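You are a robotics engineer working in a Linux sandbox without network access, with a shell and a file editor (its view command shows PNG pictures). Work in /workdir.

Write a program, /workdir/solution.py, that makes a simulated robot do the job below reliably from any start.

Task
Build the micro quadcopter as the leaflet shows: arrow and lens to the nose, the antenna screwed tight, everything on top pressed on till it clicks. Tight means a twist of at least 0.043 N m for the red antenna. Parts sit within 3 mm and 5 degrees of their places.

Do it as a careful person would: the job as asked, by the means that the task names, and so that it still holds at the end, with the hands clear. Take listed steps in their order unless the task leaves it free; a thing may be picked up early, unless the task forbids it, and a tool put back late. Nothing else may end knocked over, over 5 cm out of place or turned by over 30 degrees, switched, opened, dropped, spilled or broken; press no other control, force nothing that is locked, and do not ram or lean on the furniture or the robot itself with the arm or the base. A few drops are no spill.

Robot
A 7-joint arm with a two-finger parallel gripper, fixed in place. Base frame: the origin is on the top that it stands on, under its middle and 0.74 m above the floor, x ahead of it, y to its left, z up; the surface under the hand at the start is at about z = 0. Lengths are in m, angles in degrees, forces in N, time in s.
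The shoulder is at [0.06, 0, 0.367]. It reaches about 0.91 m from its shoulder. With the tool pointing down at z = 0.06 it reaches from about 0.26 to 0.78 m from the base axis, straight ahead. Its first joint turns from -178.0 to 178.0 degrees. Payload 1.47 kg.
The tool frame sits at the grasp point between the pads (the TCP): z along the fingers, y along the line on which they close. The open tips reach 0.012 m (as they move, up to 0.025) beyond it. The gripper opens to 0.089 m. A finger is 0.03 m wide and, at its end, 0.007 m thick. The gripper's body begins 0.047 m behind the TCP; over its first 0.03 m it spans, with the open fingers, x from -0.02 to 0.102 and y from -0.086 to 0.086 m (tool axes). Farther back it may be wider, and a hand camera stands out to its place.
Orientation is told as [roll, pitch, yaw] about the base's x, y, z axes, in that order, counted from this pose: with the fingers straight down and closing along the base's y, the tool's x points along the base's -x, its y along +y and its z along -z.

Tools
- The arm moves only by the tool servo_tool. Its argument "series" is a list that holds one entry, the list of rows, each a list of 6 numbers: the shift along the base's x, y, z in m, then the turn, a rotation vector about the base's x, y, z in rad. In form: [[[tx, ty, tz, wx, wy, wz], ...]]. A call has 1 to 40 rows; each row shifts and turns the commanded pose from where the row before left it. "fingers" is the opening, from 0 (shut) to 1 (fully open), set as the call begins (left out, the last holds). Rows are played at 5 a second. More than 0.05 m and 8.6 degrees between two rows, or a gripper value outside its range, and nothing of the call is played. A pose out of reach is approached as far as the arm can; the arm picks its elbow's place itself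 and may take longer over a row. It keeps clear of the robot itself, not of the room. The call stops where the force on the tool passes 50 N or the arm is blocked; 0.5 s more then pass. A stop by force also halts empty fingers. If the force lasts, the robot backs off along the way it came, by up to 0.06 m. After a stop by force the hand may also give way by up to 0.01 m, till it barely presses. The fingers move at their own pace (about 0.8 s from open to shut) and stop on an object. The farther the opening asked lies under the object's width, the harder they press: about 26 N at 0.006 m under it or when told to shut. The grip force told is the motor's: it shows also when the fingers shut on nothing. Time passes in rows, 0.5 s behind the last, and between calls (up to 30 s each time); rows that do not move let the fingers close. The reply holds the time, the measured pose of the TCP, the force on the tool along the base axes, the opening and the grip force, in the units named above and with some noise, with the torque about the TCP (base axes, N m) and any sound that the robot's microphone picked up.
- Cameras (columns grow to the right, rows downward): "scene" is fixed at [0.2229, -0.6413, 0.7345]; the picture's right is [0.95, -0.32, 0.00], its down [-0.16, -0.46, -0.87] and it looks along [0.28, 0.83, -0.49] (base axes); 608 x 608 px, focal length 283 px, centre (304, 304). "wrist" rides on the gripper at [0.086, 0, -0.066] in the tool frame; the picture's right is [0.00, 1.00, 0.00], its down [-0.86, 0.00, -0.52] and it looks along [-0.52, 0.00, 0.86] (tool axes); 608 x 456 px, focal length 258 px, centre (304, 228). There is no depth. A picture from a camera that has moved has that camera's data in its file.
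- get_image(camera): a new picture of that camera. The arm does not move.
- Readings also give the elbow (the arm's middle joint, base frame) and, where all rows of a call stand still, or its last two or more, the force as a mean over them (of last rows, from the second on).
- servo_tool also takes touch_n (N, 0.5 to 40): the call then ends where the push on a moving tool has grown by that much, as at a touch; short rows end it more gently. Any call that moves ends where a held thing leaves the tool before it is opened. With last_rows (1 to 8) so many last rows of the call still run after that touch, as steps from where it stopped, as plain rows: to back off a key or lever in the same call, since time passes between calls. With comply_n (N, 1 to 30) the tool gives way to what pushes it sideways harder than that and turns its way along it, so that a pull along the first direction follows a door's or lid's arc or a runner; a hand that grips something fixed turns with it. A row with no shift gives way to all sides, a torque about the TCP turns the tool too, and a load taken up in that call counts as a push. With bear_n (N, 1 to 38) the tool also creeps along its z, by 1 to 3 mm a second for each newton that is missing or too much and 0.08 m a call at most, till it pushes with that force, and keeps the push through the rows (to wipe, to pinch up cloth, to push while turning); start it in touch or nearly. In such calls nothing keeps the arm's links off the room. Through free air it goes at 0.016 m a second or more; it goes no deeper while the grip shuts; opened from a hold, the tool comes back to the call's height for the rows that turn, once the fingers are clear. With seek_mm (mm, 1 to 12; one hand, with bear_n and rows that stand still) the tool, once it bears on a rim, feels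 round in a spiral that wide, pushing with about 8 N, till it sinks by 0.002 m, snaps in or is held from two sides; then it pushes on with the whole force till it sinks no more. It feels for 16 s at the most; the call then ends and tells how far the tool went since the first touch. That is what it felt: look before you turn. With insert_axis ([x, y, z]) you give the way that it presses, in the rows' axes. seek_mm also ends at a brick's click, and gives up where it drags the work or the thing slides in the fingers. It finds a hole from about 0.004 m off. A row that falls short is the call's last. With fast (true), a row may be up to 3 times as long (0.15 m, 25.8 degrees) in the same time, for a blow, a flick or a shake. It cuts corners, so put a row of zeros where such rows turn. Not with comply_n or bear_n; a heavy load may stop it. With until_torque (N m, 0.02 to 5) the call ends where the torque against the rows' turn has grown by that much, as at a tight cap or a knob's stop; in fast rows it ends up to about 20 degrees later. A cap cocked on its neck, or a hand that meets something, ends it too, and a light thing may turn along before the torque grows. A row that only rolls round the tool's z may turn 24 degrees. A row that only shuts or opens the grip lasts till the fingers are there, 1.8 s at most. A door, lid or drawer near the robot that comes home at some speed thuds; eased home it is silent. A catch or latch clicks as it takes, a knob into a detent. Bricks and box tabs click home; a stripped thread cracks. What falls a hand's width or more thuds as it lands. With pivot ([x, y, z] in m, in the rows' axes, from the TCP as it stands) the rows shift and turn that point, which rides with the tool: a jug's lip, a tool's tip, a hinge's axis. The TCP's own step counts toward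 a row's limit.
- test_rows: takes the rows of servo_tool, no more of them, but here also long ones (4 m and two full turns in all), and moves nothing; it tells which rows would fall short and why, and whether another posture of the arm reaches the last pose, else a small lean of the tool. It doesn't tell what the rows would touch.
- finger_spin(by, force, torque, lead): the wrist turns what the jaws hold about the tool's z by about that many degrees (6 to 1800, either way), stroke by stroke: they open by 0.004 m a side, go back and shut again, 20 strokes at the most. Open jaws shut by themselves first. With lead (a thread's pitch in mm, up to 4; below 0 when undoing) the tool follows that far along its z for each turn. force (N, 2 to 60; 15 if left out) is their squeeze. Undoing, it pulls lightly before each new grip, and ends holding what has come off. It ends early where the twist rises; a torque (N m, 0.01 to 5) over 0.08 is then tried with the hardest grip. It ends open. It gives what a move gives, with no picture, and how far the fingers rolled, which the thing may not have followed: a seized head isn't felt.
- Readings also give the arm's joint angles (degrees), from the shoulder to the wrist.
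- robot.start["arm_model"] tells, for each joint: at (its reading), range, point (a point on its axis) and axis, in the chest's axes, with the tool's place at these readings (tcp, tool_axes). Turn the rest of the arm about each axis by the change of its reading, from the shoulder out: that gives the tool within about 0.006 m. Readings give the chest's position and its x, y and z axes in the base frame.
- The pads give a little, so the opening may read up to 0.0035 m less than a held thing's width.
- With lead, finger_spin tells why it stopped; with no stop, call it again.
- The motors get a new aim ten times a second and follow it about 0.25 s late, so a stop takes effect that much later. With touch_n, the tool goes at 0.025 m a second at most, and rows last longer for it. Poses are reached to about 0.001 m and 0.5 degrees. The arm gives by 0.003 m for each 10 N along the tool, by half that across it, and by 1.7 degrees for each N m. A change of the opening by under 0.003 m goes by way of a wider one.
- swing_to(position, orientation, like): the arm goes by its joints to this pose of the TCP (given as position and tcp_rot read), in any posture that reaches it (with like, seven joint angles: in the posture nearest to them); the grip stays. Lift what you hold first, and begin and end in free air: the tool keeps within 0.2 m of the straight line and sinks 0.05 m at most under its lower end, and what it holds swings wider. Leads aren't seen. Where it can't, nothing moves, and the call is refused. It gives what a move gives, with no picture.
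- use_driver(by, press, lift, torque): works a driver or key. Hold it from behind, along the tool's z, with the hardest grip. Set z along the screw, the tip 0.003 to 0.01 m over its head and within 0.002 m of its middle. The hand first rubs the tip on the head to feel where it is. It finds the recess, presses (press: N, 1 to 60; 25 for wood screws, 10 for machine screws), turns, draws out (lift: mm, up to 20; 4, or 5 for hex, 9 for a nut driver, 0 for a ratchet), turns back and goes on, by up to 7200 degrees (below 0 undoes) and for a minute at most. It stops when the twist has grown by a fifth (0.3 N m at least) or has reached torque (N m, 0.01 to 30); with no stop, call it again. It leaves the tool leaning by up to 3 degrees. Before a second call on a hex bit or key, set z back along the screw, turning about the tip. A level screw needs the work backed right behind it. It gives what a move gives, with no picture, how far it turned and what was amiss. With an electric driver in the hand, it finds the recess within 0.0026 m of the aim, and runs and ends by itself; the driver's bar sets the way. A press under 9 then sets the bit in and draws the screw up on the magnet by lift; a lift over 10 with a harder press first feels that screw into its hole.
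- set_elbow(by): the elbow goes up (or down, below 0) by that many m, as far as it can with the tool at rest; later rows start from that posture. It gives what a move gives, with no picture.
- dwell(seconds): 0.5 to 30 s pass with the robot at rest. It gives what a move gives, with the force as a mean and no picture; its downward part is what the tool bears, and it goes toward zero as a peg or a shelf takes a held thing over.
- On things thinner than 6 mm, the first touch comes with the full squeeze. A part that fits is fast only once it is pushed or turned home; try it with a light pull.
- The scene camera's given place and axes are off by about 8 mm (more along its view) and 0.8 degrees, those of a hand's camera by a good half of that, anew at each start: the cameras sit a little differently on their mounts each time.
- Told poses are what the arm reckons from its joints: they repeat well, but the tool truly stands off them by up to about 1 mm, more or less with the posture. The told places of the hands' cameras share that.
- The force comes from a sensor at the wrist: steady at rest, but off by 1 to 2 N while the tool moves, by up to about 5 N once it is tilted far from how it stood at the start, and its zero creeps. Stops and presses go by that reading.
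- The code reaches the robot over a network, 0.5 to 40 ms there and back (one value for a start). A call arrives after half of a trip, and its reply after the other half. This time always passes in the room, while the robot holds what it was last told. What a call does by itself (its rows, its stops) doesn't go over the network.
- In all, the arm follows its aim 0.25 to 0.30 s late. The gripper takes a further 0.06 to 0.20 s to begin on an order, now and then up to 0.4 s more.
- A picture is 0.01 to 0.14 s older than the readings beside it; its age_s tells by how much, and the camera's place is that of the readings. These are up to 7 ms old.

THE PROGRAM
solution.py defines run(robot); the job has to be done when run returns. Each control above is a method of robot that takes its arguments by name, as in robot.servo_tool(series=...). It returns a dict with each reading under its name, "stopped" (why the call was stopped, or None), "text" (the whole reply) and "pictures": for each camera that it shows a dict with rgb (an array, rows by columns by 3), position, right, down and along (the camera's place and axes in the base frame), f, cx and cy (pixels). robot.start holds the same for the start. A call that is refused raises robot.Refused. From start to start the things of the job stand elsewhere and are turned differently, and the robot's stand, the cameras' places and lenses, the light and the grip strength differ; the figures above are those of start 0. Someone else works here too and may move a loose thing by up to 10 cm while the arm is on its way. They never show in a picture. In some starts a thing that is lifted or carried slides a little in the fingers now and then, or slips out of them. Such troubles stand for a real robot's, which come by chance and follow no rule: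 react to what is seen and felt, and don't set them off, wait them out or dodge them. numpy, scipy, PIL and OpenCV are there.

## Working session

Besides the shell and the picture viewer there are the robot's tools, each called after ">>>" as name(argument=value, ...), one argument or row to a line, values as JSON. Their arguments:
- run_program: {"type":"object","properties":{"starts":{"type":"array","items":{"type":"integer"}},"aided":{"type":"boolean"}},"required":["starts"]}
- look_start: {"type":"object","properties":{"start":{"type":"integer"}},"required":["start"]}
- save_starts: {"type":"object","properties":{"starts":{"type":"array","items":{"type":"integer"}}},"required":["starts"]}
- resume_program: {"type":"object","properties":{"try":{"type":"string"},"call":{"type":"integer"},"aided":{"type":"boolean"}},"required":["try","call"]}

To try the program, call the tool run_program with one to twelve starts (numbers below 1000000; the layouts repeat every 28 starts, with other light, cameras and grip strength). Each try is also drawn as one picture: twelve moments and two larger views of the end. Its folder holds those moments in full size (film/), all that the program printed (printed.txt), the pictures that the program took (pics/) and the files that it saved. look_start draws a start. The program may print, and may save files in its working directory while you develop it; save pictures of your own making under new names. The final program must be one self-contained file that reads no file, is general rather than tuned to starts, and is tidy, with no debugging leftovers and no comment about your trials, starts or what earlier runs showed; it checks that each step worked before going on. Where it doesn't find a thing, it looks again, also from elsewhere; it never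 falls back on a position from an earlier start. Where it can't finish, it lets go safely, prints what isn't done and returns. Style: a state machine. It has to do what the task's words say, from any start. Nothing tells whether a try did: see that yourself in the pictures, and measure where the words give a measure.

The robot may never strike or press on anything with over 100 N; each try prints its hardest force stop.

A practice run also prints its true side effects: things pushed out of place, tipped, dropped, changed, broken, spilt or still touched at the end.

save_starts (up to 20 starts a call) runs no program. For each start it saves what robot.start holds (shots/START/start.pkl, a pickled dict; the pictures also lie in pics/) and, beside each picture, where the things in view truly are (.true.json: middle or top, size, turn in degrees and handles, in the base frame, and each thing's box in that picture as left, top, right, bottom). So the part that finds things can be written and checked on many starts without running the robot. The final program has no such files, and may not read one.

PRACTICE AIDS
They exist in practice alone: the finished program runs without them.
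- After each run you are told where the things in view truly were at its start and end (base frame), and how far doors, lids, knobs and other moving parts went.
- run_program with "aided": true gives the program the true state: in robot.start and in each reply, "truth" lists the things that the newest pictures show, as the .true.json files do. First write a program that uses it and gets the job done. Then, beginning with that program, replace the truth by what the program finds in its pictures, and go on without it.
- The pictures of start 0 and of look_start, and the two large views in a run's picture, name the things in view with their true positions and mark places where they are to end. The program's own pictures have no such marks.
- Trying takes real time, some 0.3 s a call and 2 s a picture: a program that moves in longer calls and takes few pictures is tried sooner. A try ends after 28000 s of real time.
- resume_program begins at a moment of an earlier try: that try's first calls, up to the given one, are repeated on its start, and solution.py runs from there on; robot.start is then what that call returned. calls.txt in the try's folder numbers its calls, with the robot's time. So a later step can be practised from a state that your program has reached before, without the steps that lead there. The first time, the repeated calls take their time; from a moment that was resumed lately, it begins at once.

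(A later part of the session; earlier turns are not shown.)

```bash
cd /workdir && cat src/a_geometry.py src/b_models.py
```

```text
"""Builds the micro quadcopter.

The wrist camera finds the frame and the parts by fitting solid models to its pictures. A planner
picks grips that clear the surroundings, and sets a part down to grip it anew where no single grip
takes it to its seat. A state machine takes the parts in the leaflet's order and checks every step.

Poses are 4x4 matrices. Lengths are in m and angles in degrees; only the models are drawn in mm.
"""
import re
from contextlib import suppress
from dataclasses import dataclass, field, replace
from enum import Enum, auto
from functools import cached_property, lru_cache, partial
from itertools import chain, islice

import cv2
import numpy as np
from scipy.spatial import ConvexHull, KDTree
from scipy.spatial.transform import Rotation

cv2.setNumThreads(1)


# ---------------------------------------------------------------------------------------- geometry

MM = 0.001
X, Y, Z = np.eye(3)
norm = np.linalg.norm


def unit(v):
    v = np.asarray(v, float)
    return v / np.maximum(norm(v, axis=-1, keepdims=True), 1e-12)


def pose(rotation=np.eye(3), position=(0, 0, 0)):
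    rotation, position = np.asarray(rotation), np.asarray(position)
    result = np.zeros(np.broadcast_shapes(rotation.shape[:-2], position.shape[:-1]) + (4, 4))
    result[..., :3, :3], result[..., :3, 3], result[..., 3, 3] = rotation, position, 1
    return result


def shift(offset):
    return pose(position=offset)


def turn(axis, degrees):
    return pose(Rotation.from_rotvec(np.multiply.outer(np.radians(degrees), axis)).as_matrix())


def inverse(p):
    return np.linalg.inv(p)


def transform(p, points):
    return np.asarray(points) @ np.swapaxes(p[..., :3, :3], -1, -2) + p[..., None, :3, 3]


def origin(p):
    return p[..., :3, 3]


def difference(a, b):
    """The shift and the rotation vector (rad) that take pose a to pose b."""
    spin = Rotation.from_matrix(b[..., :3, :3] @ np.swapaxes(a[..., :3, :3], -1, -2))
    return np.concatenate([origin(b) - origin(a), spin.as_rotvec()], axis=-1)


def advance(p, step):
    """Undoes difference()."""
    spin = Rotation.from_rotvec(step[..., 3:]).as_matrix()
    return pose(spin @ p[..., :3, :3], origin(p) + step[..., :3])


def apart(a, b):
    step = difference(a, b)
    return norm(step[..., :3], axis=-1), np.degrees(norm(step[..., 3:], axis=-1))


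def angle_between(a, b):
    return np.degrees(np.arccos(np.clip((unit(a) * unit(b)).sum(-1), -1, 1)))


def align(a, b):
    """The smallest rotation that takes direction a to direction b."""
    axis = np.cross(a, b)
    if norm(axis) < 1e-9:
        axis = np.cross(a, [0.6, 0.8, 0] if abs(a[2]) > 0.5 else Z)
    return turn(unit(axis), angle_between(a, b))


def directions(count):
    """Unit vectors spread evenly over the sphere."""
    k = np.arange(count)
    height = 1 - (2 * k + 1) / count
    ring, around = np.sqrt(1 - height ** 2), k * np.pi * (3 - np.sqrt(5))
    return np.c_[ring * np.cos(around), ring * np.sin(around), height]


def grid(*axes):
    return np.stack(np.meshgrid(*axes, indexing='ij'), -1).reshape(-1, len(axes))


def ramp(value, low, high):
    return np.clip((value - low) / (high - low), 0, 1)


def box_distance(points, low, high):
    """Signed distance from points to an axis-parallel box."""
    beyond = np.maximum(np.asarray(low) - points, points - np.asarray(high))
    return norm(np.maximum(beyond, 0), axis=-1) + np.minimum(beyond.max(-1), 0)


# ----------------------------------------------------------------------------------------- colours

CHROMA = {'yellow': (.54, .54), 'orange': (.69, .24), 'red': (.69, 0), 'purple': (0, -.35),
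          'blue': (-.36, -.29), 'green': (-.44, .34), 'circuit': (-.13, .19), 'white': (.05, .04),
          'board': (-.14, 0), 'wood': (.29, .19)}
COLOURS = [*CHROMA, 'black', 'label']
NOTHING = -1


@lru_cache
def colour_table():
    """For each colour and each coarse RGB value, how far that value is of this colour (0 to 1)."""
    rgb = grid(*[np.arange(2, 256, 4, dtype=np.float32)] * 3)
    red, green, blue = rgb.T
    level = rgb.max(1)
    chroma = np.c_[red - (green + blue) / 2, .866 * (green - blue)] / (level[:, None] + 10)
    table = []
    for name, own in CHROMA.items():
        share = np.ones(len(rgb))
        for rival, other in CHROMA.items():
            if rival != name and (name, rival) not in (('green', 'circuit'), ('blue', 'board')):
                way = np.subtract(own, other)
                share = np.minimum(share, (chroma - other) @ way / (way @ way))
        if name == 'blue':
            share = np.minimum(share, -chroma[:, 1] / .26)
        table.append(ramp(share, .1, .7) * (ramp(level, 35, 65) if name == 'white' else 1))
    return np.array(table + [ramp(level, 85, 50), ramp(chroma[:, 1], -.13, -.04)], np.float32)


def likeness(rgb, colour):
    index = np.clip(rgb, 0, 255).astype(np.int32) >> 2
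    return colour_table()[colour, (index[..., 0] << 12) + (index[..., 1] << 6) + index[..., 2]]


# ------------------------------------------------------------------------------------------ solids

def prism(outline, z0, z1):
    return np.array([(x, y, z) for z in (z0, z1) for x, y in outline], float)


def box(x0, x1, y0, y1, z0, z1):
    return prism([(x0, y0), (x1, y0), (x1, y1), (x0, y1)], z0, z1)


def circle(radius, sides):
    around = np.arange(sides) * 2 * np.pi / sides
    return np.c_[np.cos(around), np.sin(around)] * radius * 2 / (1 + np.cos(np.pi / sides))


def lathe(profile, at=(0, 0), sides=16):
    return np.array([(x, y, z) for radius, z in profile for x, y in circle(radius, sides) + at])


def cylinder(radius, z0, z1, at=(0, 0), sides=16):
    return lathe([(radius, z0), (radius, z1)], at, sides)


def tube(inner, outer, z0, z1, sides):
    a, b = circle(inner, sides), circle(outer, sides)
    return [prism([a[k - 1], a[k], b[k - 1], b[k]], z0, z1) for k in range(sides)]


def plate(half_x, half_y, corner, z0, z1):
    centres = grid([corner - half_x, half_x - corner], [corner - half_y, half_y - corner])
    return prism([c + p for c in centres for p in circle(corner, 12)], z0, z1)


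def bevelled(half_x, half_y, height, bevel):
    return np.vstack([box(i - half_x, half_x - i, j - half_y, half_y - j, k, height - k)
                      for i, j, k in bevel * (1 - np.eye(3))])


def mirrored(solid, axis=X):
    return [solid, solid * (1 - 2 * axis)]


def painted(colour, *solids):
    return [(colour, solid) for solid in solids]


class Shape:
    """A body made of coloured convex solids, each given by its corners in mm."""
    SIGHTS = directions(150)
    SKETCH = 64

    def __init__(self, solids):
        self.colours = np.array([COLOURS.index(colour) for colour, _ in solids] + [NOTHING])
        self.hulls = [ConvexHull(corners * MM) for _, corners in solids]
        self.corners = np.vstack([hull.points[hull.vertices] for hull in self.hulls])
        self.middle = (self.corners.min(0) + self.corners.max(0)) / 2
        self.radius = norm(self.corners - self.middle, axis=1).max()
        faces = [hull.equations[np.unique(hull.equations.round(6), axis=0, return_index=True)[1]]
                 for hull in self.hulls]
        self.planes = np.vstack(faces).astype(np.float32)
        self.first_plane = np.cumsum([0] + [len(f) for f in faces[:-1]])
        self.sketches = {}

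    def distance(self, points):
        """A lower bound of each point's distance from the body, below zero inside it."""
        heights = self.planes[:, :3] @ points.T.astype(np.float32) + self.planes[:, 3:]
        return np.maximum.reduceat(heights, self.first_plane).min(0)

    def cast(self, eye, rays):
        """The solid that each ray meets first (-1 for none), and after how many ray lengths."""
        slope = rays.astype(np.float32) @ self.planes[:, :3].T
        height = (self.planes[:, :3] @ eye + self.planes[:, 3]).astype(np.float32)
        reach = -height / np.where(slope == 0, 1e-12, slope)
        enter = np.maximum.reduceat(np.where(slope < 0, reach, -1), self.first_plane, axis=1)
        leave = np.minimum.reduceat(np.where(slope < 0, np.inf, reach), self.first_plane, axis=1)
        enter = np.where((enter < leave) & (enter > 0), enter, np.inf)
        depth = enter.min(1)
        return np.where(np.isfinite(depth), enter.argmin(1), -1), depth

    @cached_property
    def edges(self):
        """Points along all edges, shuffled: place, direction, both face normals and the solid."""
        rows, chance = [], np.random.default_rng(0)
        for index, hull in enumerate(self.hulls):
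            face, corner = np.nonzero(hull.neighbors > np.arange(len(hull.simplices))[:, None])
            a, b = (hull.points[hull.simplices[face, (corner + k) % 3]] for k in (1, 2))
            left, right = hull.equations[face, :3], hull.equations[hull.neighbors[face, corner], :3]
            count = (norm(b - a, axis=1) / MM + chance.random(len(a))).astype(int)
            count[((left * right).sum(1) > .9999) | (self.colours[index] == COLOURS.index('label'))] = 0
            k = np.repeat(np.arange(len(a)), count)
            along = (np.arange(len(k)) - (np.cumsum(count) - count)[k] + .5) / count[k]
            rows.append(np.c_[a[k] + along[:, None] * (b - a)[k], unit(b - a)[k], left[k], right[k],
                              np.full(len(k), index)])
        rows = chance.permutation(np.vstack(rows))
        return (*np.split(rows[:, :12], 4, axis=1), rows[:, 12].astype(int))

    @cached_property
    def surface(self):
        """Points on the outer faces, shuffled: place, normal and the solid."""
        rows, chance = [], np.random.default_rng(0)
        for index, hull in enumerate(self.hulls):
            a, b, c = np.swapaxes(hull.points[hull.simplices], 0, 1)
            area = norm(np.cross(b - a, c - a), axis=1)
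            k = chance.choice(len(a), int(hull.area / (1.5 * MM) ** 2) + 1, p=area / area.sum())
            u, v = np.sort(chance.random((2, len(k), 1)), axis=0)
            rows.append(np.c_[a[k] * u + b[k] * (v - u) + c[k] * (1 - v), hull.equations[k, :3],
                              np.full(len(k), index)])
        rows = chance.permutation(np.vstack(rows))
        rows = rows[self.distance(rows[:, :3] + rows[:, 3:6] * .05 * MM) > 0]
        return rows[:, :3], rows[:, 3:6], rows[:, 6].astype(int)

    @cached_property
    def cloud(self):
        """Points that cover the body about 2.5 mm apart, to test it against other bodies."""
        points = np.vstack([self.corners, self.edges[0], self.surface[0]])
        return points[np.unique((points / (2.5 * MM)).round(), axis=0, return_index=True)[1]]

    def patch(self, colour):
        place, _, solid = self.surface
        return place[self.colours[solid] == COLOURS.index(colour)]

    def balanced(self, solids, count):
        """Picks among points on the given solids so that small patches of colour are not lost."""
        colours = self.colours[solids]
        rank = np.zeros(len(colours))
        for colour in np.unique(colours):
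            total = (colours == colour).sum()
            rank[colours == colour] = np.arange(total) / np.sqrt(total)
        return np.argsort(rank)[:count]

    def outline(self, eye, count):
        """Edges seen from eye. A row: place, normal across the sight, colours inside and outside."""
        place, direction, left, right, solid = self.edges
        rays = place - eye
        facing = ((left * rays).sum(1) < 0).astype(int) + ((right * rays).sum(1) < 0)
        crease = (facing == 2) & ((left * right).sum(1) < .3)
        k = np.nonzero(((facing == 1) | crease) & (abs((direction * unit(rays)).sum(1)) < .95))[0]
        k = k[self.balanced(solid[k], 3 * count)]
        normal = unit(np.cross(direction[k], rays[k]))
        normal *= np.where((normal * (left[k] + right[k])).sum(1) < 0, -1, 1)[:, None]
        probes = rays[k] + np.multiply.outer([-.15 * MM, -.7 * MM, .7 * MM], normal)
        hit, depth = (a.reshape(3, -1) for a in self.cast(eye, probes.reshape(-1, 3)))
        inside, outside = self.colours[solid[k]], self.colours[hit[2]]
        stepped = (depth[2] - 1) * norm(rays[k], axis=1) > 3 * MM
        shown = np.where(crease[k], hit[2] == solid[k], (inside != outside) | stepped)
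        shown &= (hit[0] == solid[k]) & (self.colours[hit[1]] == inside)
        return np.c_[place[k], normal, inside, outside][shown][:count]

    def patches(self, eye, count):
        """Surface seen from eye. A row: place and colour."""
        place, normal, solid = self.surface
        k = np.nonzero((normal * unit(eye - place)).sum(1) > np.modf(place.sum(1) * 1e5)[0] ** 2)[0]
        k = k[self.balanced(solid[k], 2 * count)]
        k = k[self.cast(eye, place[k] - eye)[0] == solid[k]][:count]
        return np.c_[place[k], self.colours[solid[k]]]

    def sketch(self, eyes):
        """Outlines and patches for many eyes at once, from the nearest of a fixed set of sights."""
        nearest = ((eyes - self.middle) @ self.SIGHTS.T).argmax(1)
        for k in set(nearest) - set(self.sketches):
            eye = self.middle + .18 * self.SIGHTS[k]
            self.sketches[k] = [np.resize(rows, (self.SKETCH, rows.shape[1])).astype(np.float32)
                                for rows in (self.outline(eye, self.SKETCH), self.patches(eye, self.SKETCH))]
        return [np.array(rows) for rows in zip(*[self.sketches[k] for k in nearest])]


# ------------------------------------------------------------------------------------------ models
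# A part's origin is the middle of its underside. The frame's nose is at -y, its tail at +y.

MOTORS = grid([-50, 50], [-42, 42])


def jig_shape():
    """The rim of the frame's nest, and the pin on the board."""
    return painted('black', *mirrored(box(63.5, 68, -65, 65, 0, 8)), *mirrored(box(-68, 68, 60.5, 65, 0, 8), Y),
                   cylinder(4, -8, 0, (-123, 112)))


def frame_shape(zp=11.1, tp=2.5, zg=17.4, zm=25.3, bx=17.9, by=30.4, tx=11.9, ty=58, cx=11.1, cl=10.2, cy=-46.4, cw=1.2, cz=15.8, aw=3.7, ax=8, ay=12.2, rp=10.3, rm=6.7, sy=47, sr=3, sz=22.1, hr=3.9, hz=17.5, rs=1.2, zs=32.2):
    solids = painted('black', plate(bx, by, 5, zp - tp, zp), plate(tx, ty, 4, zp - tp, zp))
    for motor in MOTORS:
        root = np.sign(motor) * (ax, ay)
        side = unit(motor - root)[::-1] * (aw, -aw)
        arm = prism([root + side, root - side, motor - side, motor + side], zp - tp, zp)
        solids += painted('black', arm, cylinder(rp, zp - tp, zp, motor), cylinder(rm, 0, zg, motor))
        solids += painted('yellow', cylinder(rm, zg, zm, motor))
        solids += painted('white', cylinder(rs, zm, zs, motor, 6),
                          cylinder(.8, zp, 20.6, np.sign(motor) * 12.75, 6))
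    walls = mirrored(box(cx - cw, cx, -cl, cl, zp, cz)) + mirrored(box(-cx, cx, cl - cw, cl, zp, cz), Y)
    solids += painted('red', *[wall + cy * Y for wall in walls])
    solids += painted('white', *mirrored(cylinder(2, zp, 24, (0, 24.5), 8), Y))
    solids += painted('yellow', cylinder(sr, hz, sz, (0, sy), 12), cylinder(hr, zp, hz, (0, sy), 12))
    return solids


def controller_shape(h=16.3, z0=3, z1=5, g=12.8, gr=3, gz=7.3, c=7.9, cz=13.6, tb=6.5, ty=5.3, ta=7.5, k0=11.6, k1=15.8, ky=3.8, kz=7.9):
    grommets = [cylinder(gr, 0, gz, at, 12) for at in grid([-g, g], [-g, g])]
    arrow = prism([(-tb, ty), (tb, ty), (0, -ta)], cz, cz + .2)
    return (painted('circuit', plate(h, h, 3, z0, z1)) + painted('blue', *grommets)
            + painted('black', box(-c, c, -c, c, z1, cz))
            + painted('white', arrow, *mirrored(box(k0, k1, -ky, ky, z1, kz))))


def camera_shape(h=9.3, hy=8.3, z=19.2, b=0.7, r=5.4, l=18.2, lz=12.3):
    lens = cylinder(r, -l, -hy, (0, lz))[:, [0, 2, 1]]
    return painted('blue', bevelled(h, hy, z, b)) + painted('black', lens)


def cover_shape(hx=19.2, hy=20.5, z0=17.8, z1=19.5, tx=10.9, ty=31.4, s0=17.8, sy=19.8, sz=4.1, r=4.4, py=24.6, r0=9.2, r1=10.9, ry=20, rz=25.2, e0=29.8, e1=31.4, ex=5.7, ez=23.2):
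    return painted('yellow', box(-hx, hx, -hy, hy, z0, z1), box(-tx, tx, -ty, ty, z0, z1),
                   *mirrored(box(s0, hx, -sy, sy, sz, z0)), *mirrored(box(r0, r1, -ry, ry, z1, rz)),
                   *mirrored(cylinder(r, 0, z0, (0, py), 12), Y), *mirrored(box(-ex, ex, e0, e1, z1, ez), Y))


def battery_shape(hx=8.3, hy=28.6, z=19.2, b=1.3, lx=5.4, l0=-13, l1=22.8):
    return painted('purple', bevelled(hx, hy, z, b)) + painted('label', box(-lx, lx, l0, l1, z, z + .1))


def antenna_shape(r=8.7, z0=41.1, z1=59.2, b=0.9, sr=1.6, nr=5, nz=8.5, cr=3.6, cz=11):
    return (painted('red', lathe([(r - b, z0), (r, z0 + b), (r, z1 - b), (r - b, z1)]))
            + painted('black', cylinder(sr, cz, z0, sides=8))
            + painted('yellow', cylinder(nr, 0, nz, sides=12), cylinder(cr, nz, cz, sides=12)))


def duct_shape(r1=29, r0=26.8, z=21.8, h0=7.8, h1=10.6, hz=5.8, sw=1.3, sz=2.4):
    spokes = transform(turn(Z, [0, 120, 240]), box(-sw, sw, h1 - .5, r0 + .5, 0, sz))
    return painted('white', *tube(r0, r1, 0, z, 24), *tube(h0, h1, 0, hz, 12), *spokes)


def propeller_shape(colour='orange', hand=1, r=5.7, z=12.5, z1=11.2, r1=3.9, bc=15, bl=9.6, bw=4.8, bz=3.6, pitch=23):
    blade = transform(turn(X, hand * pitch), prism(circle(1, 16) * (bl, bw), -.3, .3)) + (bc, 0, bz)
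    return (painted(colour, lathe([(r, 0), (r, z1), (r1, z)]), blade, blade * (-1, -1, 1))
            + painted('black', cylinder(1.8, -.1, 0, sides=8)))
```

```bash
cd /workdir && cat src/c_vision.py src/d_search.py
```

```text
# -------------------------------------------------------------------------------------------- hand

FULL_OPENING = 0.0889
FINGERS_DOWN = pose(np.diag([-1., 1, -1]))


def fingertip(opening):
    """How far the fingertips reach beyond the TCP."""
    return np.sqrt(.055 ** 2 - (opening / 2 - .009) ** 2) - .03004


def finger_solids(opening):
    pad, tip = opening / MM / 2, fingertip(opening) / MM
    sections = [(15, pad, pad + 7, tip), (15, pad, pad + 12, tip - 38), (17, pad + 2, pad + 35, tip - 56),
                (19, 12, 72, -100)]
    slices = [box(-x, x, inner, outer, z - .1, z) for x, inner, outer, z in sections]
    return [solid for pair in zip(slices, slices[1:]) for solid in mirrored(np.vstack(pair), Y)]


@lru_cache(maxsize=None)
def hand_model(opening_mm):
    """The hand as a shape in the tool's frame, and points along its edges."""
    camera = prism([(39, -60), (96, -60), (111, -80), (111, -128), (39, -128)], -51, 51)[:, [0, 2, 1]]
    knuckle = box(-21, 21, 45, 79 + opening_mm / 8, -100, min(opening_mm / 2 - 80, -45))
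    shape = Shape(painted('black', *finger_solids(opening_mm * MM), *mirrored(knuckle, Y), camera,
                          box(-43, 43, -64, 64, -170, -72)))
    place, *_, solid = shape.edges
    return shape, np.vstack([shape.corners, place[solid < 2][::2], place[solid >= 2][::12]])


def hand(opening):
    return hand_model(round(opening / MM))


# ------------------------------------------------------------------------------------------ vision

class View:
    """One wrist picture, with its colours evened out. Its camera stands at tool @ mount."""

    def __init__(self, picture, tool, opening, mount, gains=1):
        self.tool, self.opening, self.mount = tool, opening, mount
        self.focal, self.centre = picture['f'], np.array([picture['cx'], picture['cy']])
        rgb = picture['rgb'] * np.float32(gains)
        self.rgb = rgb * np.float32(125 / np.median(rgb[:len(rgb) * 2 // 3:4, ::4].max(-1)))

    @property
    def camera(self):
        return self.tool @ self.mount

    def pixels(self, local):
        return self.centre + self.focal * local[..., :2] / np.maximum(local[..., 2:], .01)

    def project(self, points):
        return self.pixels(transform(inverse(self.camera), points))

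    def rays(self, pixels):
        local = np.concatenate([(pixels - self.centre) / self.focal, np.ones_like(pixels[..., :1])], -1)
        return unit(local @ self.camera[:3, :3].T)

    def sample(self, pixels, image=None, method=cv2.INTER_LINEAR):
        image = self.rgb if image is None else image
        at = (pixels - .5).astype(np.float32).reshape(-1, pixels.shape[-2], 2)
        values = [cv2.remap(image, at[k:k + 30000], None, method) for k in range(0, len(at), 30000)]
        return np.concatenate(values).reshape(pixels.shape[:-1] + image.shape[2:])

    @cached_property
    def free(self):
        """1 where the picture shows the room, 0 where it may show the hand."""
        mask = np.zeros(self.rgb.shape[:2], np.uint8)
        mask[3:int(self.centre[1] + .62 * self.focal), 3:-3] = 1
        for solid in finger_solids(self.opening):
            corners = self.pixels(transform(inverse(self.mount), solid * MM))
            cv2.fillConvexPoly(mask, cv2.convexHull(corners.astype(np.int32)), 0)
        return cv2.erode(mask, np.ones((5, 5))).astype(np.float32)

    def shows(self, points):
        return self.sample(self.project(points), self.free) > .5


@dataclass
class Sight:
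    """A view of a body, with the bodies that may hide it. The body's pose is sought in the given frame."""
    view: View
    hiding: list = field(default_factory=list)
    in_hand: bool = False
    frame: np.ndarray = field(default_factory=pose)

    @property
    def camera(self):
        return inverse(self.frame) @ self.view.camera

    def features(self, shape, poses, exact):
        """The outline and the patches of the shape at each pose, and the poses from the camera."""
        local = inverse(self.camera) @ poses
        eyes = origin(inverse(local))
        if not exact:
            return *shape.sketch(eyes), local
        count = 500 if shape.radius > .05 else 220
        return shape.outline(eyes[0], count)[None], shape.patches(eyes[0], 150)[None], local

    def seen(self, points, exact):
        """Which of these points (camera frame) nothing known stands in front of."""
        pixels = self.view.pixels(points)
        if self.in_hand:
            return (abs(pixels - self.view.centre) < self.view.centre - 4).all(-1)
        seen = self.view.sample(pixels, self.view.free) > .5
        for shape, at in self.hiding if exact else []:
            camera = inverse(at) @ self.camera
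            rays = points[0] @ camera[:3, :3].T
            near = norm(np.cross(unit(rays), shape.middle - origin(camera)), axis=1) < shape.radius
            if near.any():
                seen[0, near] &= shape.cast(origin(camera), rays[near])[1] > .995
        return seen

    def match(self, outline, local, reach, exact):
        """Looks across each model edge for the picture's edge, up to reach pixels either way.

        Returns the points in the camera frame, the gradient of their pixel offsets, the offsets
        found, the strength of each edge (0 to 1) and which points are in sight.
        """
        view = self.view
        points = transform(local, outline[..., :3])
        across = unit((outline[..., 3:6] @ np.swapaxes(local[:, :3, :3], 1, 2))[..., :2])
        step = max(reach / 6, .5 if exact else .75)
        gap = max(1, round(1.5 / step))
        half = int(np.ceil(reach / step))
        offsets = np.arange(-half - gap, half + gap + 1) * step
        lines = view.pixels(points)[..., None, :] + offsets[:, None] * across[..., None, :]
        if exact:
            along = across[..., None, ::-1] * (1, -1)
            rgb = sum(view.sample(lines + k * along, method=cv2.INTER_CUBIC) for k in (-1, 0, 1)) / 3
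        else:
            rgb = view.sample(lines)
        inside = outline[..., 6:7].astype(int)
        own = likeness(rgb, inside)
        before, after = own[..., :-2 * gap], own[..., 2 * gap:]
        alike = outline[..., 7:8] == inside
        colour = np.where(alike, .8 * np.minimum(before, after), before * (1 - .7 * after))
        colour = np.where(inside == COLOURS.index('white'), .3 + .7 * np.maximum(colour, .6 * before), colour)
        span = max(1, round(.9 / step))
        change = np.roll(rgb, -span, -2) - np.roll(rgb, span, -2)
        change = np.sqrt(np.einsum('...i,...i', change, change))[..., gap:-gap]
        offsets = offsets[gap:-gap]
        strength = colour * change / (change + 14) * 1.25
        best = (strength * np.exp(-.5 * (offsets / reach) ** 2)).argmax(-1)[..., None]
        for _ in range(2 if exact else 0):
            best = np.clip(best, 1, 2 * half - 1)
            best = best - 1 + np.take_along_axis(change, best + [-1, 0, 1], -1).argmax(-1)[..., None]
        best = np.clip(best, 1, 2 * half - 1)
        a, b, c = np.moveaxis(np.take_along_axis(change, best + [-1, 0, 1], -1), -1, 0)
        found = offsets[best[..., 0]] + step * np.clip((c - a) / np.maximum(4 * b - 2 * a - 2 * c, 1e-3), -1, 1)
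        slant = -(across * points[..., :2]).sum(-1, keepdims=True) / points[..., 2:]
        gradient = np.concatenate([across, slant], -1) * view.focal / points[..., 2:]
        strength = np.minimum(np.take_along_axis(strength, best, -1)[..., 0], 1)
        return points, gradient, found, strength, self.seen(points, exact)


# How far a fit may stray from its guess: along x, y, z (m) and about them (rad).
LOOSE = (.02, .02, .02, 1, 1, 1)
FLAT = (.02, .02, 1e-5, 1e-4, 1e-4, 1)
STILL = (.0006, .0006, .0006, .02, .012, .1)
SLIDING = (.0006, .0006, .005, .02, .5, .3)


def robust_step(jacobian, offsets, weights, reach, drift, sigma):
    """The step that best explains the edge offsets, given the drift so far from a prior guess."""
    stiffness, step = 1 / np.square(sigma), np.zeros_like(drift)
    for spread in (reach, reach / 2, reach / 4):
        residual = offsets - np.einsum('nki,ni->nk', jacobian, step)
        weighted = np.swapaxes(jacobian * (weights / (1 + (residual / spread) ** 2))[..., None], 1, 2)
        step = np.linalg.solve(weighted @ jacobian + np.diag(stiffness),
                               weighted @ offsets[..., None] - (stiffness * drift)[..., None])[..., 0]
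    return step


def pose_jacobian(camera, points, gradient, pivots):
    gradient = gradient @ camera[:3, :3].T
    return np.concatenate([gradient, np.cross(transform(camera, points) - pivots[:, None], gradient)], -1)


def refine(shape, sights, poses, reaches, sigma=LOOSE, exact=False):
    """Draws each of the poses toward the edges in the pictures; an exact fit takes a single pose."""
    start = poses = poses @ shift(shape.middle)
    for reach in reaches:
        rows = []
        for sight in sights:
            outline, _, local = sight.features(shape, poses @ shift(-shape.middle), exact)
            points, gradient, found, strength, seen = sight.match(outline, local, reach, exact)
            weights = strength * seen * 150 / max(outline.shape[1], 1) / reach
            rows.append((pose_jacobian(sight.camera, points, gradient, origin(poses)), found, weights))
        rows = [np.concatenate(column, 1) for column in zip(*rows)]
        poses = advance(poses, robust_step(*rows, reach, difference(start, poses), sigma))
    return poses @ shift(-shape.middle)


def agreement(shape, sights, poses, exact=False):
    """How well the pictures bear out each pose, from 0 to 1."""
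    total, weight = 0, 1e-6
    for sight in sights:
        outline, patches, local = sight.features(shape, poses, exact)
        _, _, found, strength, seen = sight.match(outline, local, 2, exact)
        edges = (strength * np.exp(-.5 * (found / (.8 if exact else 1.1)) ** 2) * seen).sum(1)
        points = transform(local, patches[..., :3])
        shown = sight.seen(points, exact)
        colours = likeness(sight.view.sample(sight.view.pixels(points)), patches[..., 3].astype(int))
        share = seen.mean(1)
        total += share * (.6 * edges / (seen.sum(1) + 1) + .4 * (colours * shown).sum(1) / (shown.sum(1) + 1))
        weight += share
    return total / np.maximum(weight, .5)


def polish(shape, sights, start, sigma=LOOSE, reaches=(2.5, 1.5, 1.5)):
    fitted = refine(shape, sights, start[None], reaches, sigma, exact=True)
    return fitted[0], agreement(shape, sights, fitted, exact=True)[0]


def calibrate(shape, sights, start):
    """Fits the camera's mount together with the pose of a body that lies flat; returns both."""
    mount = told = sights[0].view.mount
    body = start
    for reach in (8, 6, 4, 3, 2, 1.5, 1.5):
        rows = []
        for sight in sights:
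            outline, _, local = sight.features(shape, body[None], True)
            points, gradient, found, strength, seen = sight.match(outline, local, reach, True)
            of_body = pose_jacobian(sight.camera, points, gradient, origin(body)[None])
            of_mount = -pose_jacobian(mount, points, gradient, origin(mount)[None])
            rows.append((np.concatenate([of_body, of_mount], -1), found, strength * seen / reach))
        rows = [np.concatenate(column, 1) for column in zip(*rows)]
        drift = np.r_[difference(start, body), difference(told, mount)][None]
        step = robust_step(*rows, reach, drift, FLAT + (.005,) * 3 + (.01,) * 3)[0]
        body, mount = advance(body, step[:6]), advance(mount, step[6:])
        for sight in sights:
            sight.view.mount = mount
    return body, mount


def colour_centre(colour, sights, guess, radius):
    """The point near guess on which the pictures centre a patch of this colour."""
    point = guess
    disc = grid(*[np.linspace(-1, 1, 41)] * 2)
    disc = disc[norm(disc, axis=1) < 1]
    for _ in range(3):
        stiffness = np.diag([1e-3, 1e-3, .05])
        pull = stiffness @ guess
        for sight in sights:
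            view, local = sight.view, transform(inverse(sight.camera), point[None])[0]
            pixels = view.pixels(local) + disc * radius * view.focal / max(local[2], .05)
            weights = likeness(view.sample(pixels), COLOURS.index(colour)) ** 2
            weights *= view.sample(pixels, view.free)
            if weights.mean() > .005:
                ray = unit(sight.camera[:3, :3] @ np.r_[weights @ pixels / weights.sum() - view.centre, view.focal])
                across = np.eye(3) - np.outer(ray, ray)
                stiffness, pull = stiffness + across, pull + across @ origin(sight.camera)
        point = np.linalg.solve(stiffness, pull)
    return point


def blending(shape, colour, sights, fitted):
    """How much of what lies just around a fitted body has the body's own colour."""
    total, count = 0, 1
    for sight in sights:
        outline, _, local = sight.features(shape, fitted[None], True)
        rim = outline[:, outline[0, :, 7] == NOTHING]
        points = transform(local, rim[..., :3] + 3 * MM * rim[..., 3:6])
        if points.size:
            seen = sight.seen(points, True)
            total += (likeness(sight.view.sample(sight.view.pixels(points)), COLOURS.index(colour)) * seen).sum()
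            count += seen.sum()
    return total / count


def distinct(poses, scores, count, degrees=12):
    """The best of the poses, leaving out those that repeat a better one."""
    kept = []
    for k in np.argsort(-scores):
        twins = (np.einsum('nij,ij->n', poses[kept, :3, :3], poses[k, :3, :3]) > 1 + 2 * np.cos(np.radians(degrees)))
        if not (twins & (norm(origin(poses[kept]) - origin(poses[k]), axis=1) < 3 * MM)).any():
            kept.append(k)
        if len(kept) == count:
            break
    return poses[kept]


QUARTER_TURNS = pose(Rotation.create_group('O').as_matrix())


def search(shape, colour, spins, sights, guess, implausible, sigma=LOOSE):
    """Finds a body in any attitude near guess. Returns (pose, score) pairs, the best first."""
    patch = shape.patch(colour)
    centre = patch.mean(0)
    point = colour_centre(colour, sights, guess, norm(patch - centre, axis=1).max() + 6 * MM)
    tilts = np.array([align(Z, up) for up in [Z, -Z, *directions(36)]])
    poses = shift(point) @ (tilts[:, None] @ turn(Z, spins)).reshape(-1, 4, 4) @ shift(-centre)
    scale = np.mean([s.view.focal / norm(origin(s.camera) - point) for s in sights])
    far = float(np.clip(.25 * shape.radius * scale, 4, 12))

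    def narrow(poses, reaches, count):
        poses = refine(shape, sights, poses, reaches, sigma)
        return distinct(poses, agreement(shape, sights, poses) - implausible(poses), count)

    poses = narrow(poses, (far, far * .7, 4), 30)
    poses = narrow(poses, (far * .6, 4, 3, 2), 6)
    twins = poses[0] @ shift(shape.middle) @ QUARTER_TURNS @ shift(-shape.middle)
    poses = narrow(np.concatenate([poses, twins]), (far * .6, 4, 3, 2), 4)
    fits = [polish(shape, sights, p, sigma) for p in poses]
    return sorted([(p, score - implausible(p[None])[0]) for p, score in fits], key=lambda fit: -fit[1])


def fit_in_hand(shape, view, hold):
    """Fits a body near its pose in the tool's frame, from which it may have slid down and swung about the pads."""
    closing = view.tool[:3, 1]
    level = shift(origin(view.tool)) @ turn(Z, np.degrees(np.arctan2(-closing[0], closing[1])))
    sights, guess = [Sight(view, in_hand=True, frame=level)], inverse(level) @ view.tool @ hold
    still, score = polish(shape, sights, guess, STILL, (4, 3, 2, 1.5))
    middle = origin(guess @ shift(shape.middle))
    slides = shift(middle - np.outer([0, .003, .007, .012], Z))[:, None] @ turn(Y, [-25, 0, 25]) @ shift(-middle)
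    poses = refine(shape, sights, slides.reshape(-1, 4, 4) @ guess, (10, 7, 5, 3), SLIDING)
    poses = distinct(poses, agreement(shape, sights, poses), 3, 5)
    slid, better = max((polish(shape, sights, p, SLIDING) for p in poses), key=lambda fit: fit[1])
    fitted, score = (slid, better) if better > score + .04 else (still, score)
    return inverse(view.tool) @ level @ fitted, score
```

```bash
cd /workdir && cat src/e_arm.py src/f_parts.py
```

```text
# --------------------------------------------------------------------------------------------- arm

def tool_pose(reading):
    rotation = Rotation.from_euler('xyz', reading['tcp_rot'], degrees=True)
    return pose(rotation.as_matrix(), reading['position']) @ FINGERS_DOWN


def camera_pose(picture):
    rotation = Rotation.from_matrix(np.transpose([picture['right'], picture['down'], picture['along']]))
    return pose(rotation.as_matrix(), picture['position'])


class Kinematics:
    """The arm's geometry, for many postures at once."""
    EASY = np.array([[-165, 165], [-100, 105], [-60, 60], [31, 170], [-140, 140], [-82, 165], [-165, 165]])

    def __init__(self, start):
        model, chest = start['arm_model'], pose(np.transpose(start['chest axes']), start['chest position'])
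        self.joints, self.tool = np.array(model['at']), tool_pose(start)
        self.points, self.axes = transform(chest, model['point']), unit(model['axis'] @ chest[:3, :3].T)

    def forward(self, joints):
        """The tool's pose, and a point on each joint's axis with that axis."""
        moved, points, axes = pose(position=np.zeros((len(joints), 3))), [], []
        for point, axis, angles in zip(self.points, self.axes, (joints - self.joints).T):
            points.append(transform(moved, point[None])[:, 0])
            axes.append(moved[:, :3, :3] @ axis)
            moved = moved @ shift(point) @ turn(axis, angles) @ shift(-point)
        return moved @ self.tool, np.stack(points, 1), np.stack(axes, 1)

    def solve(self, tools):
        """Joint angles for each tool pose, with the elbow up, and whether the arm reaches it with ease."""
        wrists = origin(tools) - .2 * tools[:, :3, 2] - self.points[0]
        joints = np.tile([0., 10, 0, 100, 0, 70, 0], (len(tools), 1))
        joints[:, 0] = np.degrees(np.arctan2(wrists[:, 1], wrists[:, 0]))
        twist = inverse(self.forward(joints)[0]) @ tools
        joints[:, 6] = np.degrees(np.arctan2(twist[:, 1, 0] - twist[:, 0, 1], twist[:, 0, 0] + twist[:, 1, 1]))
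        for _ in range(16):
            reached, points, axes = self.forward(joints)
            error = difference(reached, tools) * (1, 1, 1, .3, .3, .3)
            jacobian = np.concatenate([np.cross(axes, origin(reached)[:, None] - points), .3 * axes], -1)
            damped = np.swapaxes(jacobian, 1, 2) @ jacobian + 1e-4 * np.eye(6)
            step = np.degrees(jacobian @ np.linalg.solve(damped, error[..., None]))[..., 0]
            joints += step / np.maximum(abs(step).max(1, keepdims=True) / 25, 1)
        joints[:, 6] = (joints[:, 6] + 180) % 360 - 180
        inside = ((joints > self.EASY[:, 0]) & (joints < self.EASY[:, 1])).all(1)
        return joints, inside & (norm(error, axis=1) < MM)


class Arm:
    """The robot's controls in terms of poses."""

    def __init__(self, robot):
        self.robot, self.reading, self.kinematics = robot, robot.start, Kinematics(robot.start)
        self.mount = self.told_mount = inverse(self.tool) @ camera_pose(robot.start['pictures']['wrist'])
        self.gains = 1
        self.aim = self.tool    # where the rows so far have led: the measured pose without its scatter

    @property
    def tool(self):
        return tool_pose(self.reading)

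    @property
    def opening(self):
        return float(np.clip(self.reading['grip_width'], 0, FULL_OPENING))

    @property
    def joints(self):
        return np.array(self.reading['joint angles'])

    def look(self):
        picture = self.robot.get_image(camera='wrist')['pictures']['wrist']
        tool = pose((camera_pose(picture) @ inverse(self.told_mount))[:3, :3], origin(self.tool))
        return View(picture, tool, self.opening, self.mount, self.gains)

    def balance_white(self, frame):
        """Sets the gains that give the board around the frame its usual colour."""
        self.gains = 1
        view = self.look()
        points = transform(frame, grid(np.linspace(-.25, .25, 40), np.linspace(-.11, .11, 20), [-.008]))
        rgb = view.sample(view.project(points))[view.shows(points)] + 1
        self.gains = np.array([.85, 1, 1]) / np.median(rgb / rgb[:, 1:2], axis=0)

    @staticmethod
    def rows(poses, stride=.04):
        """The rows that lead through these poses."""
        steps = difference(poses[:-1], poses[1:])
        counts = np.maximum(norm(steps[:, :3], axis=1) / stride, np.degrees(norm(steps[:, 3:], axis=1)) / 8)
        counts = counts.astype(int) + 1
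        return np.repeat(steps / counts[:, None], counts, axis=0)

    def objection(self, poses):
        """What the robot itself has against a way that begins at the tool and leads through these poses."""
        rows = difference(np.array([self.aim, *poses[:-1]]), np.array(poses))
        return self.robot.test_rows(series=[rows.tolist()]).get('would fall short')

    def play(self, rows, **options):
        """Returns why the rows were stopped, or None."""
        for first in range(0, len(rows), 40):
            self.reading = self.robot.servo_tool(series=[rows[first:first + 40].tolist()], **options)
            if self.reading['stopped']:
                self.aim = self.tool
                return self.reading['stopped']
        return None

    def follow(self, poses, stride=.04, **options):
        stopped = self.play(self.rows(np.array([self.aim, *poses]), stride), **options)
        if not stopped:
            off, turned = apart(poses[-1], self.tool)
            self.aim = advance(poses[-1], difference(poses[-1], self.tool) * (.3 if off < .003 and turned < 2 else 1))
        return stopped

    def set_opening(self, opening):
        self.play(np.zeros((1, 6)), fingers=float(np.clip(opening / FULL_OPENING, 0, 1)))

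    def swing(self, tool):
        joints = self.kinematics.solve(tool[None])[0][0]
        angles = Rotation.from_matrix((tool @ FINGERS_DOWN)[:3, :3]).as_euler('xyz', degrees=True)
        self.reading = self.robot.swing_to(position=origin(tool).tolist(), orientation=angles.tolist(),
                                           like=joints.tolist())
        self.aim = self.tool

    def spin(self, degrees, **options):
        """Returns why the turning was stopped, or None."""
        self.reading = self.robot.finger_spin(by=degrees, **options)
        self.aim = self.tool
        return self.reading['stopped']


# ------------------------------------------------------------------------------------------- parts

MATCH = .4


class Pinch:
    """The ways to close the fingers along an axis on one point of a part (mm), the tips up to depth past it."""

    def __init__(self, axes, point, width, depth, cost=0.):
        self.width = width * MM
        side, sink = grid([0, -6, 6, -10, 10, -12.5, 12.5], np.unique([2, depth / 2 + 1, depth])).T
        pads = shift(np.c_[side * MM, 0 * side, sink * MM - fingertip(self.width)])
        aims = [shift(np.multiply(point, MM)) @ align(Y, axis) @ turn(Y, np.arange(0, 360, 10)) for axis in axes]
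        self.tools = (np.concatenate(aims)[:, None] @ pads).reshape(-1, 4, 4)
        self.costs = np.resize(cost + .8 * (side / 12) ** 2 + .2 * (depth - sink), len(self.tools))


def level_axes(step):
    return turn(Z, np.arange(0, 360, step))[:, :3, 0]


@dataclass(eq=False)
class Kind:
    name: str
    shape: Shape
    colour: str     # the colour to look for
    spins: range    # turns about its own z to try in a search
    symmetry: int   # how many turns about its own z leave it the same
    lead: float     # how far above its seat it first meets the build
    balance: float  # the height of its centre of mass
    rests: list     # its own directions that may point up while it lies flat
    pinches: list
    rim: float = 0  # the radius of its rim, if it is a ring

    @property
    def alike(self):
        return turn(Z, np.arange(self.symmetry) * 360 / self.symmetry)

    def in_doubt(self, fits):
        """Whether the best of the fits is weak, or has a close rival in another attitude."""
        (best, top), rivals = fits[0], fits[1:]
        return top < MATCH + .1 or any(score > top - .06 and apart(best @ self.alike, rival)[1].min() > 25
                                       for rival, score in rivals)


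@lru_cache
def leaflet_steps():
    """The leaflet's steps in order: what goes on, and its seat on the frame."""
    def propeller(colour, sense):
        return Kind(f'{colour} propeller', Shape(propeller_shape(colour, sense)), colour, range(0, 180, 30), 2,
                    .007, .0055, [Z],
                    [Pinch([Y, -Y], (0, 0, 7.5), 11.4, 4), Pinch(level_axes(30), (0, 0, 9.7), 11.4, 2, 2.5),
                     Pinch([X, -X], (0, 0, 3.6), 49.2, 4, 3)])

    controller = Kind('flight controller', Shape(controller_shape()), 'circuit', range(0, 90, 30), 1,
                      .0096, .0062, [Z, -Z], [Pinch(level_axes(90), (0, 0, 4), 32.6, 2.5),
                                               *[Pinch([X, -X], (0, y, 4), 32.6, 2.5, 1) for y in (-9, 9)],
                                               *[Pinch([Y, -Y], (x, 0, 4), 32.6, 2.5, 1) for x in (-9, 9)]])
    camera = Kind('camera', Shape(camera_shape()), 'blue', range(0, 90, 30), 1, .005, .0098, [Z, -Z, X, -X, -Y],
                  [Pinch([X, -X], (0, 0, 12), 18.6, 5), Pinch([Y, -Y], (0, -5, 12.3), 26.5, 5, 1),
                   Pinch([Z, -Z], (0, 0, 9.6), 19.2, 5, 1)])
    cover = Kind('cover', Shape(cover_shape()), 'yellow', range(0, 180, 30), 2, .013, .015, [Z, -Z, X, -X],
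                 [Pinch([X, -X], (0, 0, 15), 38.4, 8), Pinch([Y, -Y], (0, 0, 20.5), 62.8, 6, 1)])
    battery = Kind('battery', Shape(battery_shape()), 'purple', range(0, 180, 30), 2, .006, .0096, [Z, -Z, X, -X],
                   [Pinch([X, -X], (0, 0, 13), 16.6, 5), Pinch([Y, -Y], (0, 0, 11), 57.2, 5, .7),
                    Pinch([Z, -Z], (0, 0, 9.6), 19.2, 5, 1)])
    antenna = Kind('antenna', Shape(antenna_shape()), 'red', range(1), 24, .007, .04, [Z],
                   [Pinch(level_axes(15), (0, 0, 50), 17.4, 7)])
    duct = Kind('duct', Shape(duct_shape()), 'white', range(0, 120, 30), 3, .021, .0095, [Z, -Z],
                [Pinch(level_axes(15), (0, 0, 16), 58, 8)], rim=.028)
    orange, green = propeller('orange', 1), propeller('green', -1)
    steps = [(controller, (0, 0, 11)), (camera, (0, -46.5, 11)), (cover, (0, 0, 11)), (battery, (0, 0, 30.5)),
             (antenna, (0, 47, 16)), *[(duct, (x, y, 11)) for x, y in MOTORS],
             *[(orange if x * y > 0 else green, (x, y, 25.3)) for x, y in MOTORS]]
    return [Step(kind, shift(np.multiply(seat, MM))) for kind, seat in steps]


@dataclass(eq=False)
class Step:
    kind: Kind
    seat: np.ndarray

    @property
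    def seats(self):
        return self.seat @ self.kind.alike


@dataclass(eq=False)
class Item:
    """A part where it was last seen, with how well it matched and whether that was from near by."""
    kind: Kind
    pose: np.ndarray
    score: float = 1
    near: bool = True
    trouble: float = 0

    @property
    def centre(self):
        return origin(self.pose @ shift(self.kind.shape.middle))

    @property
    def cloud(self):
        return transform(self.pose, self.kind.shape.cloud)
```

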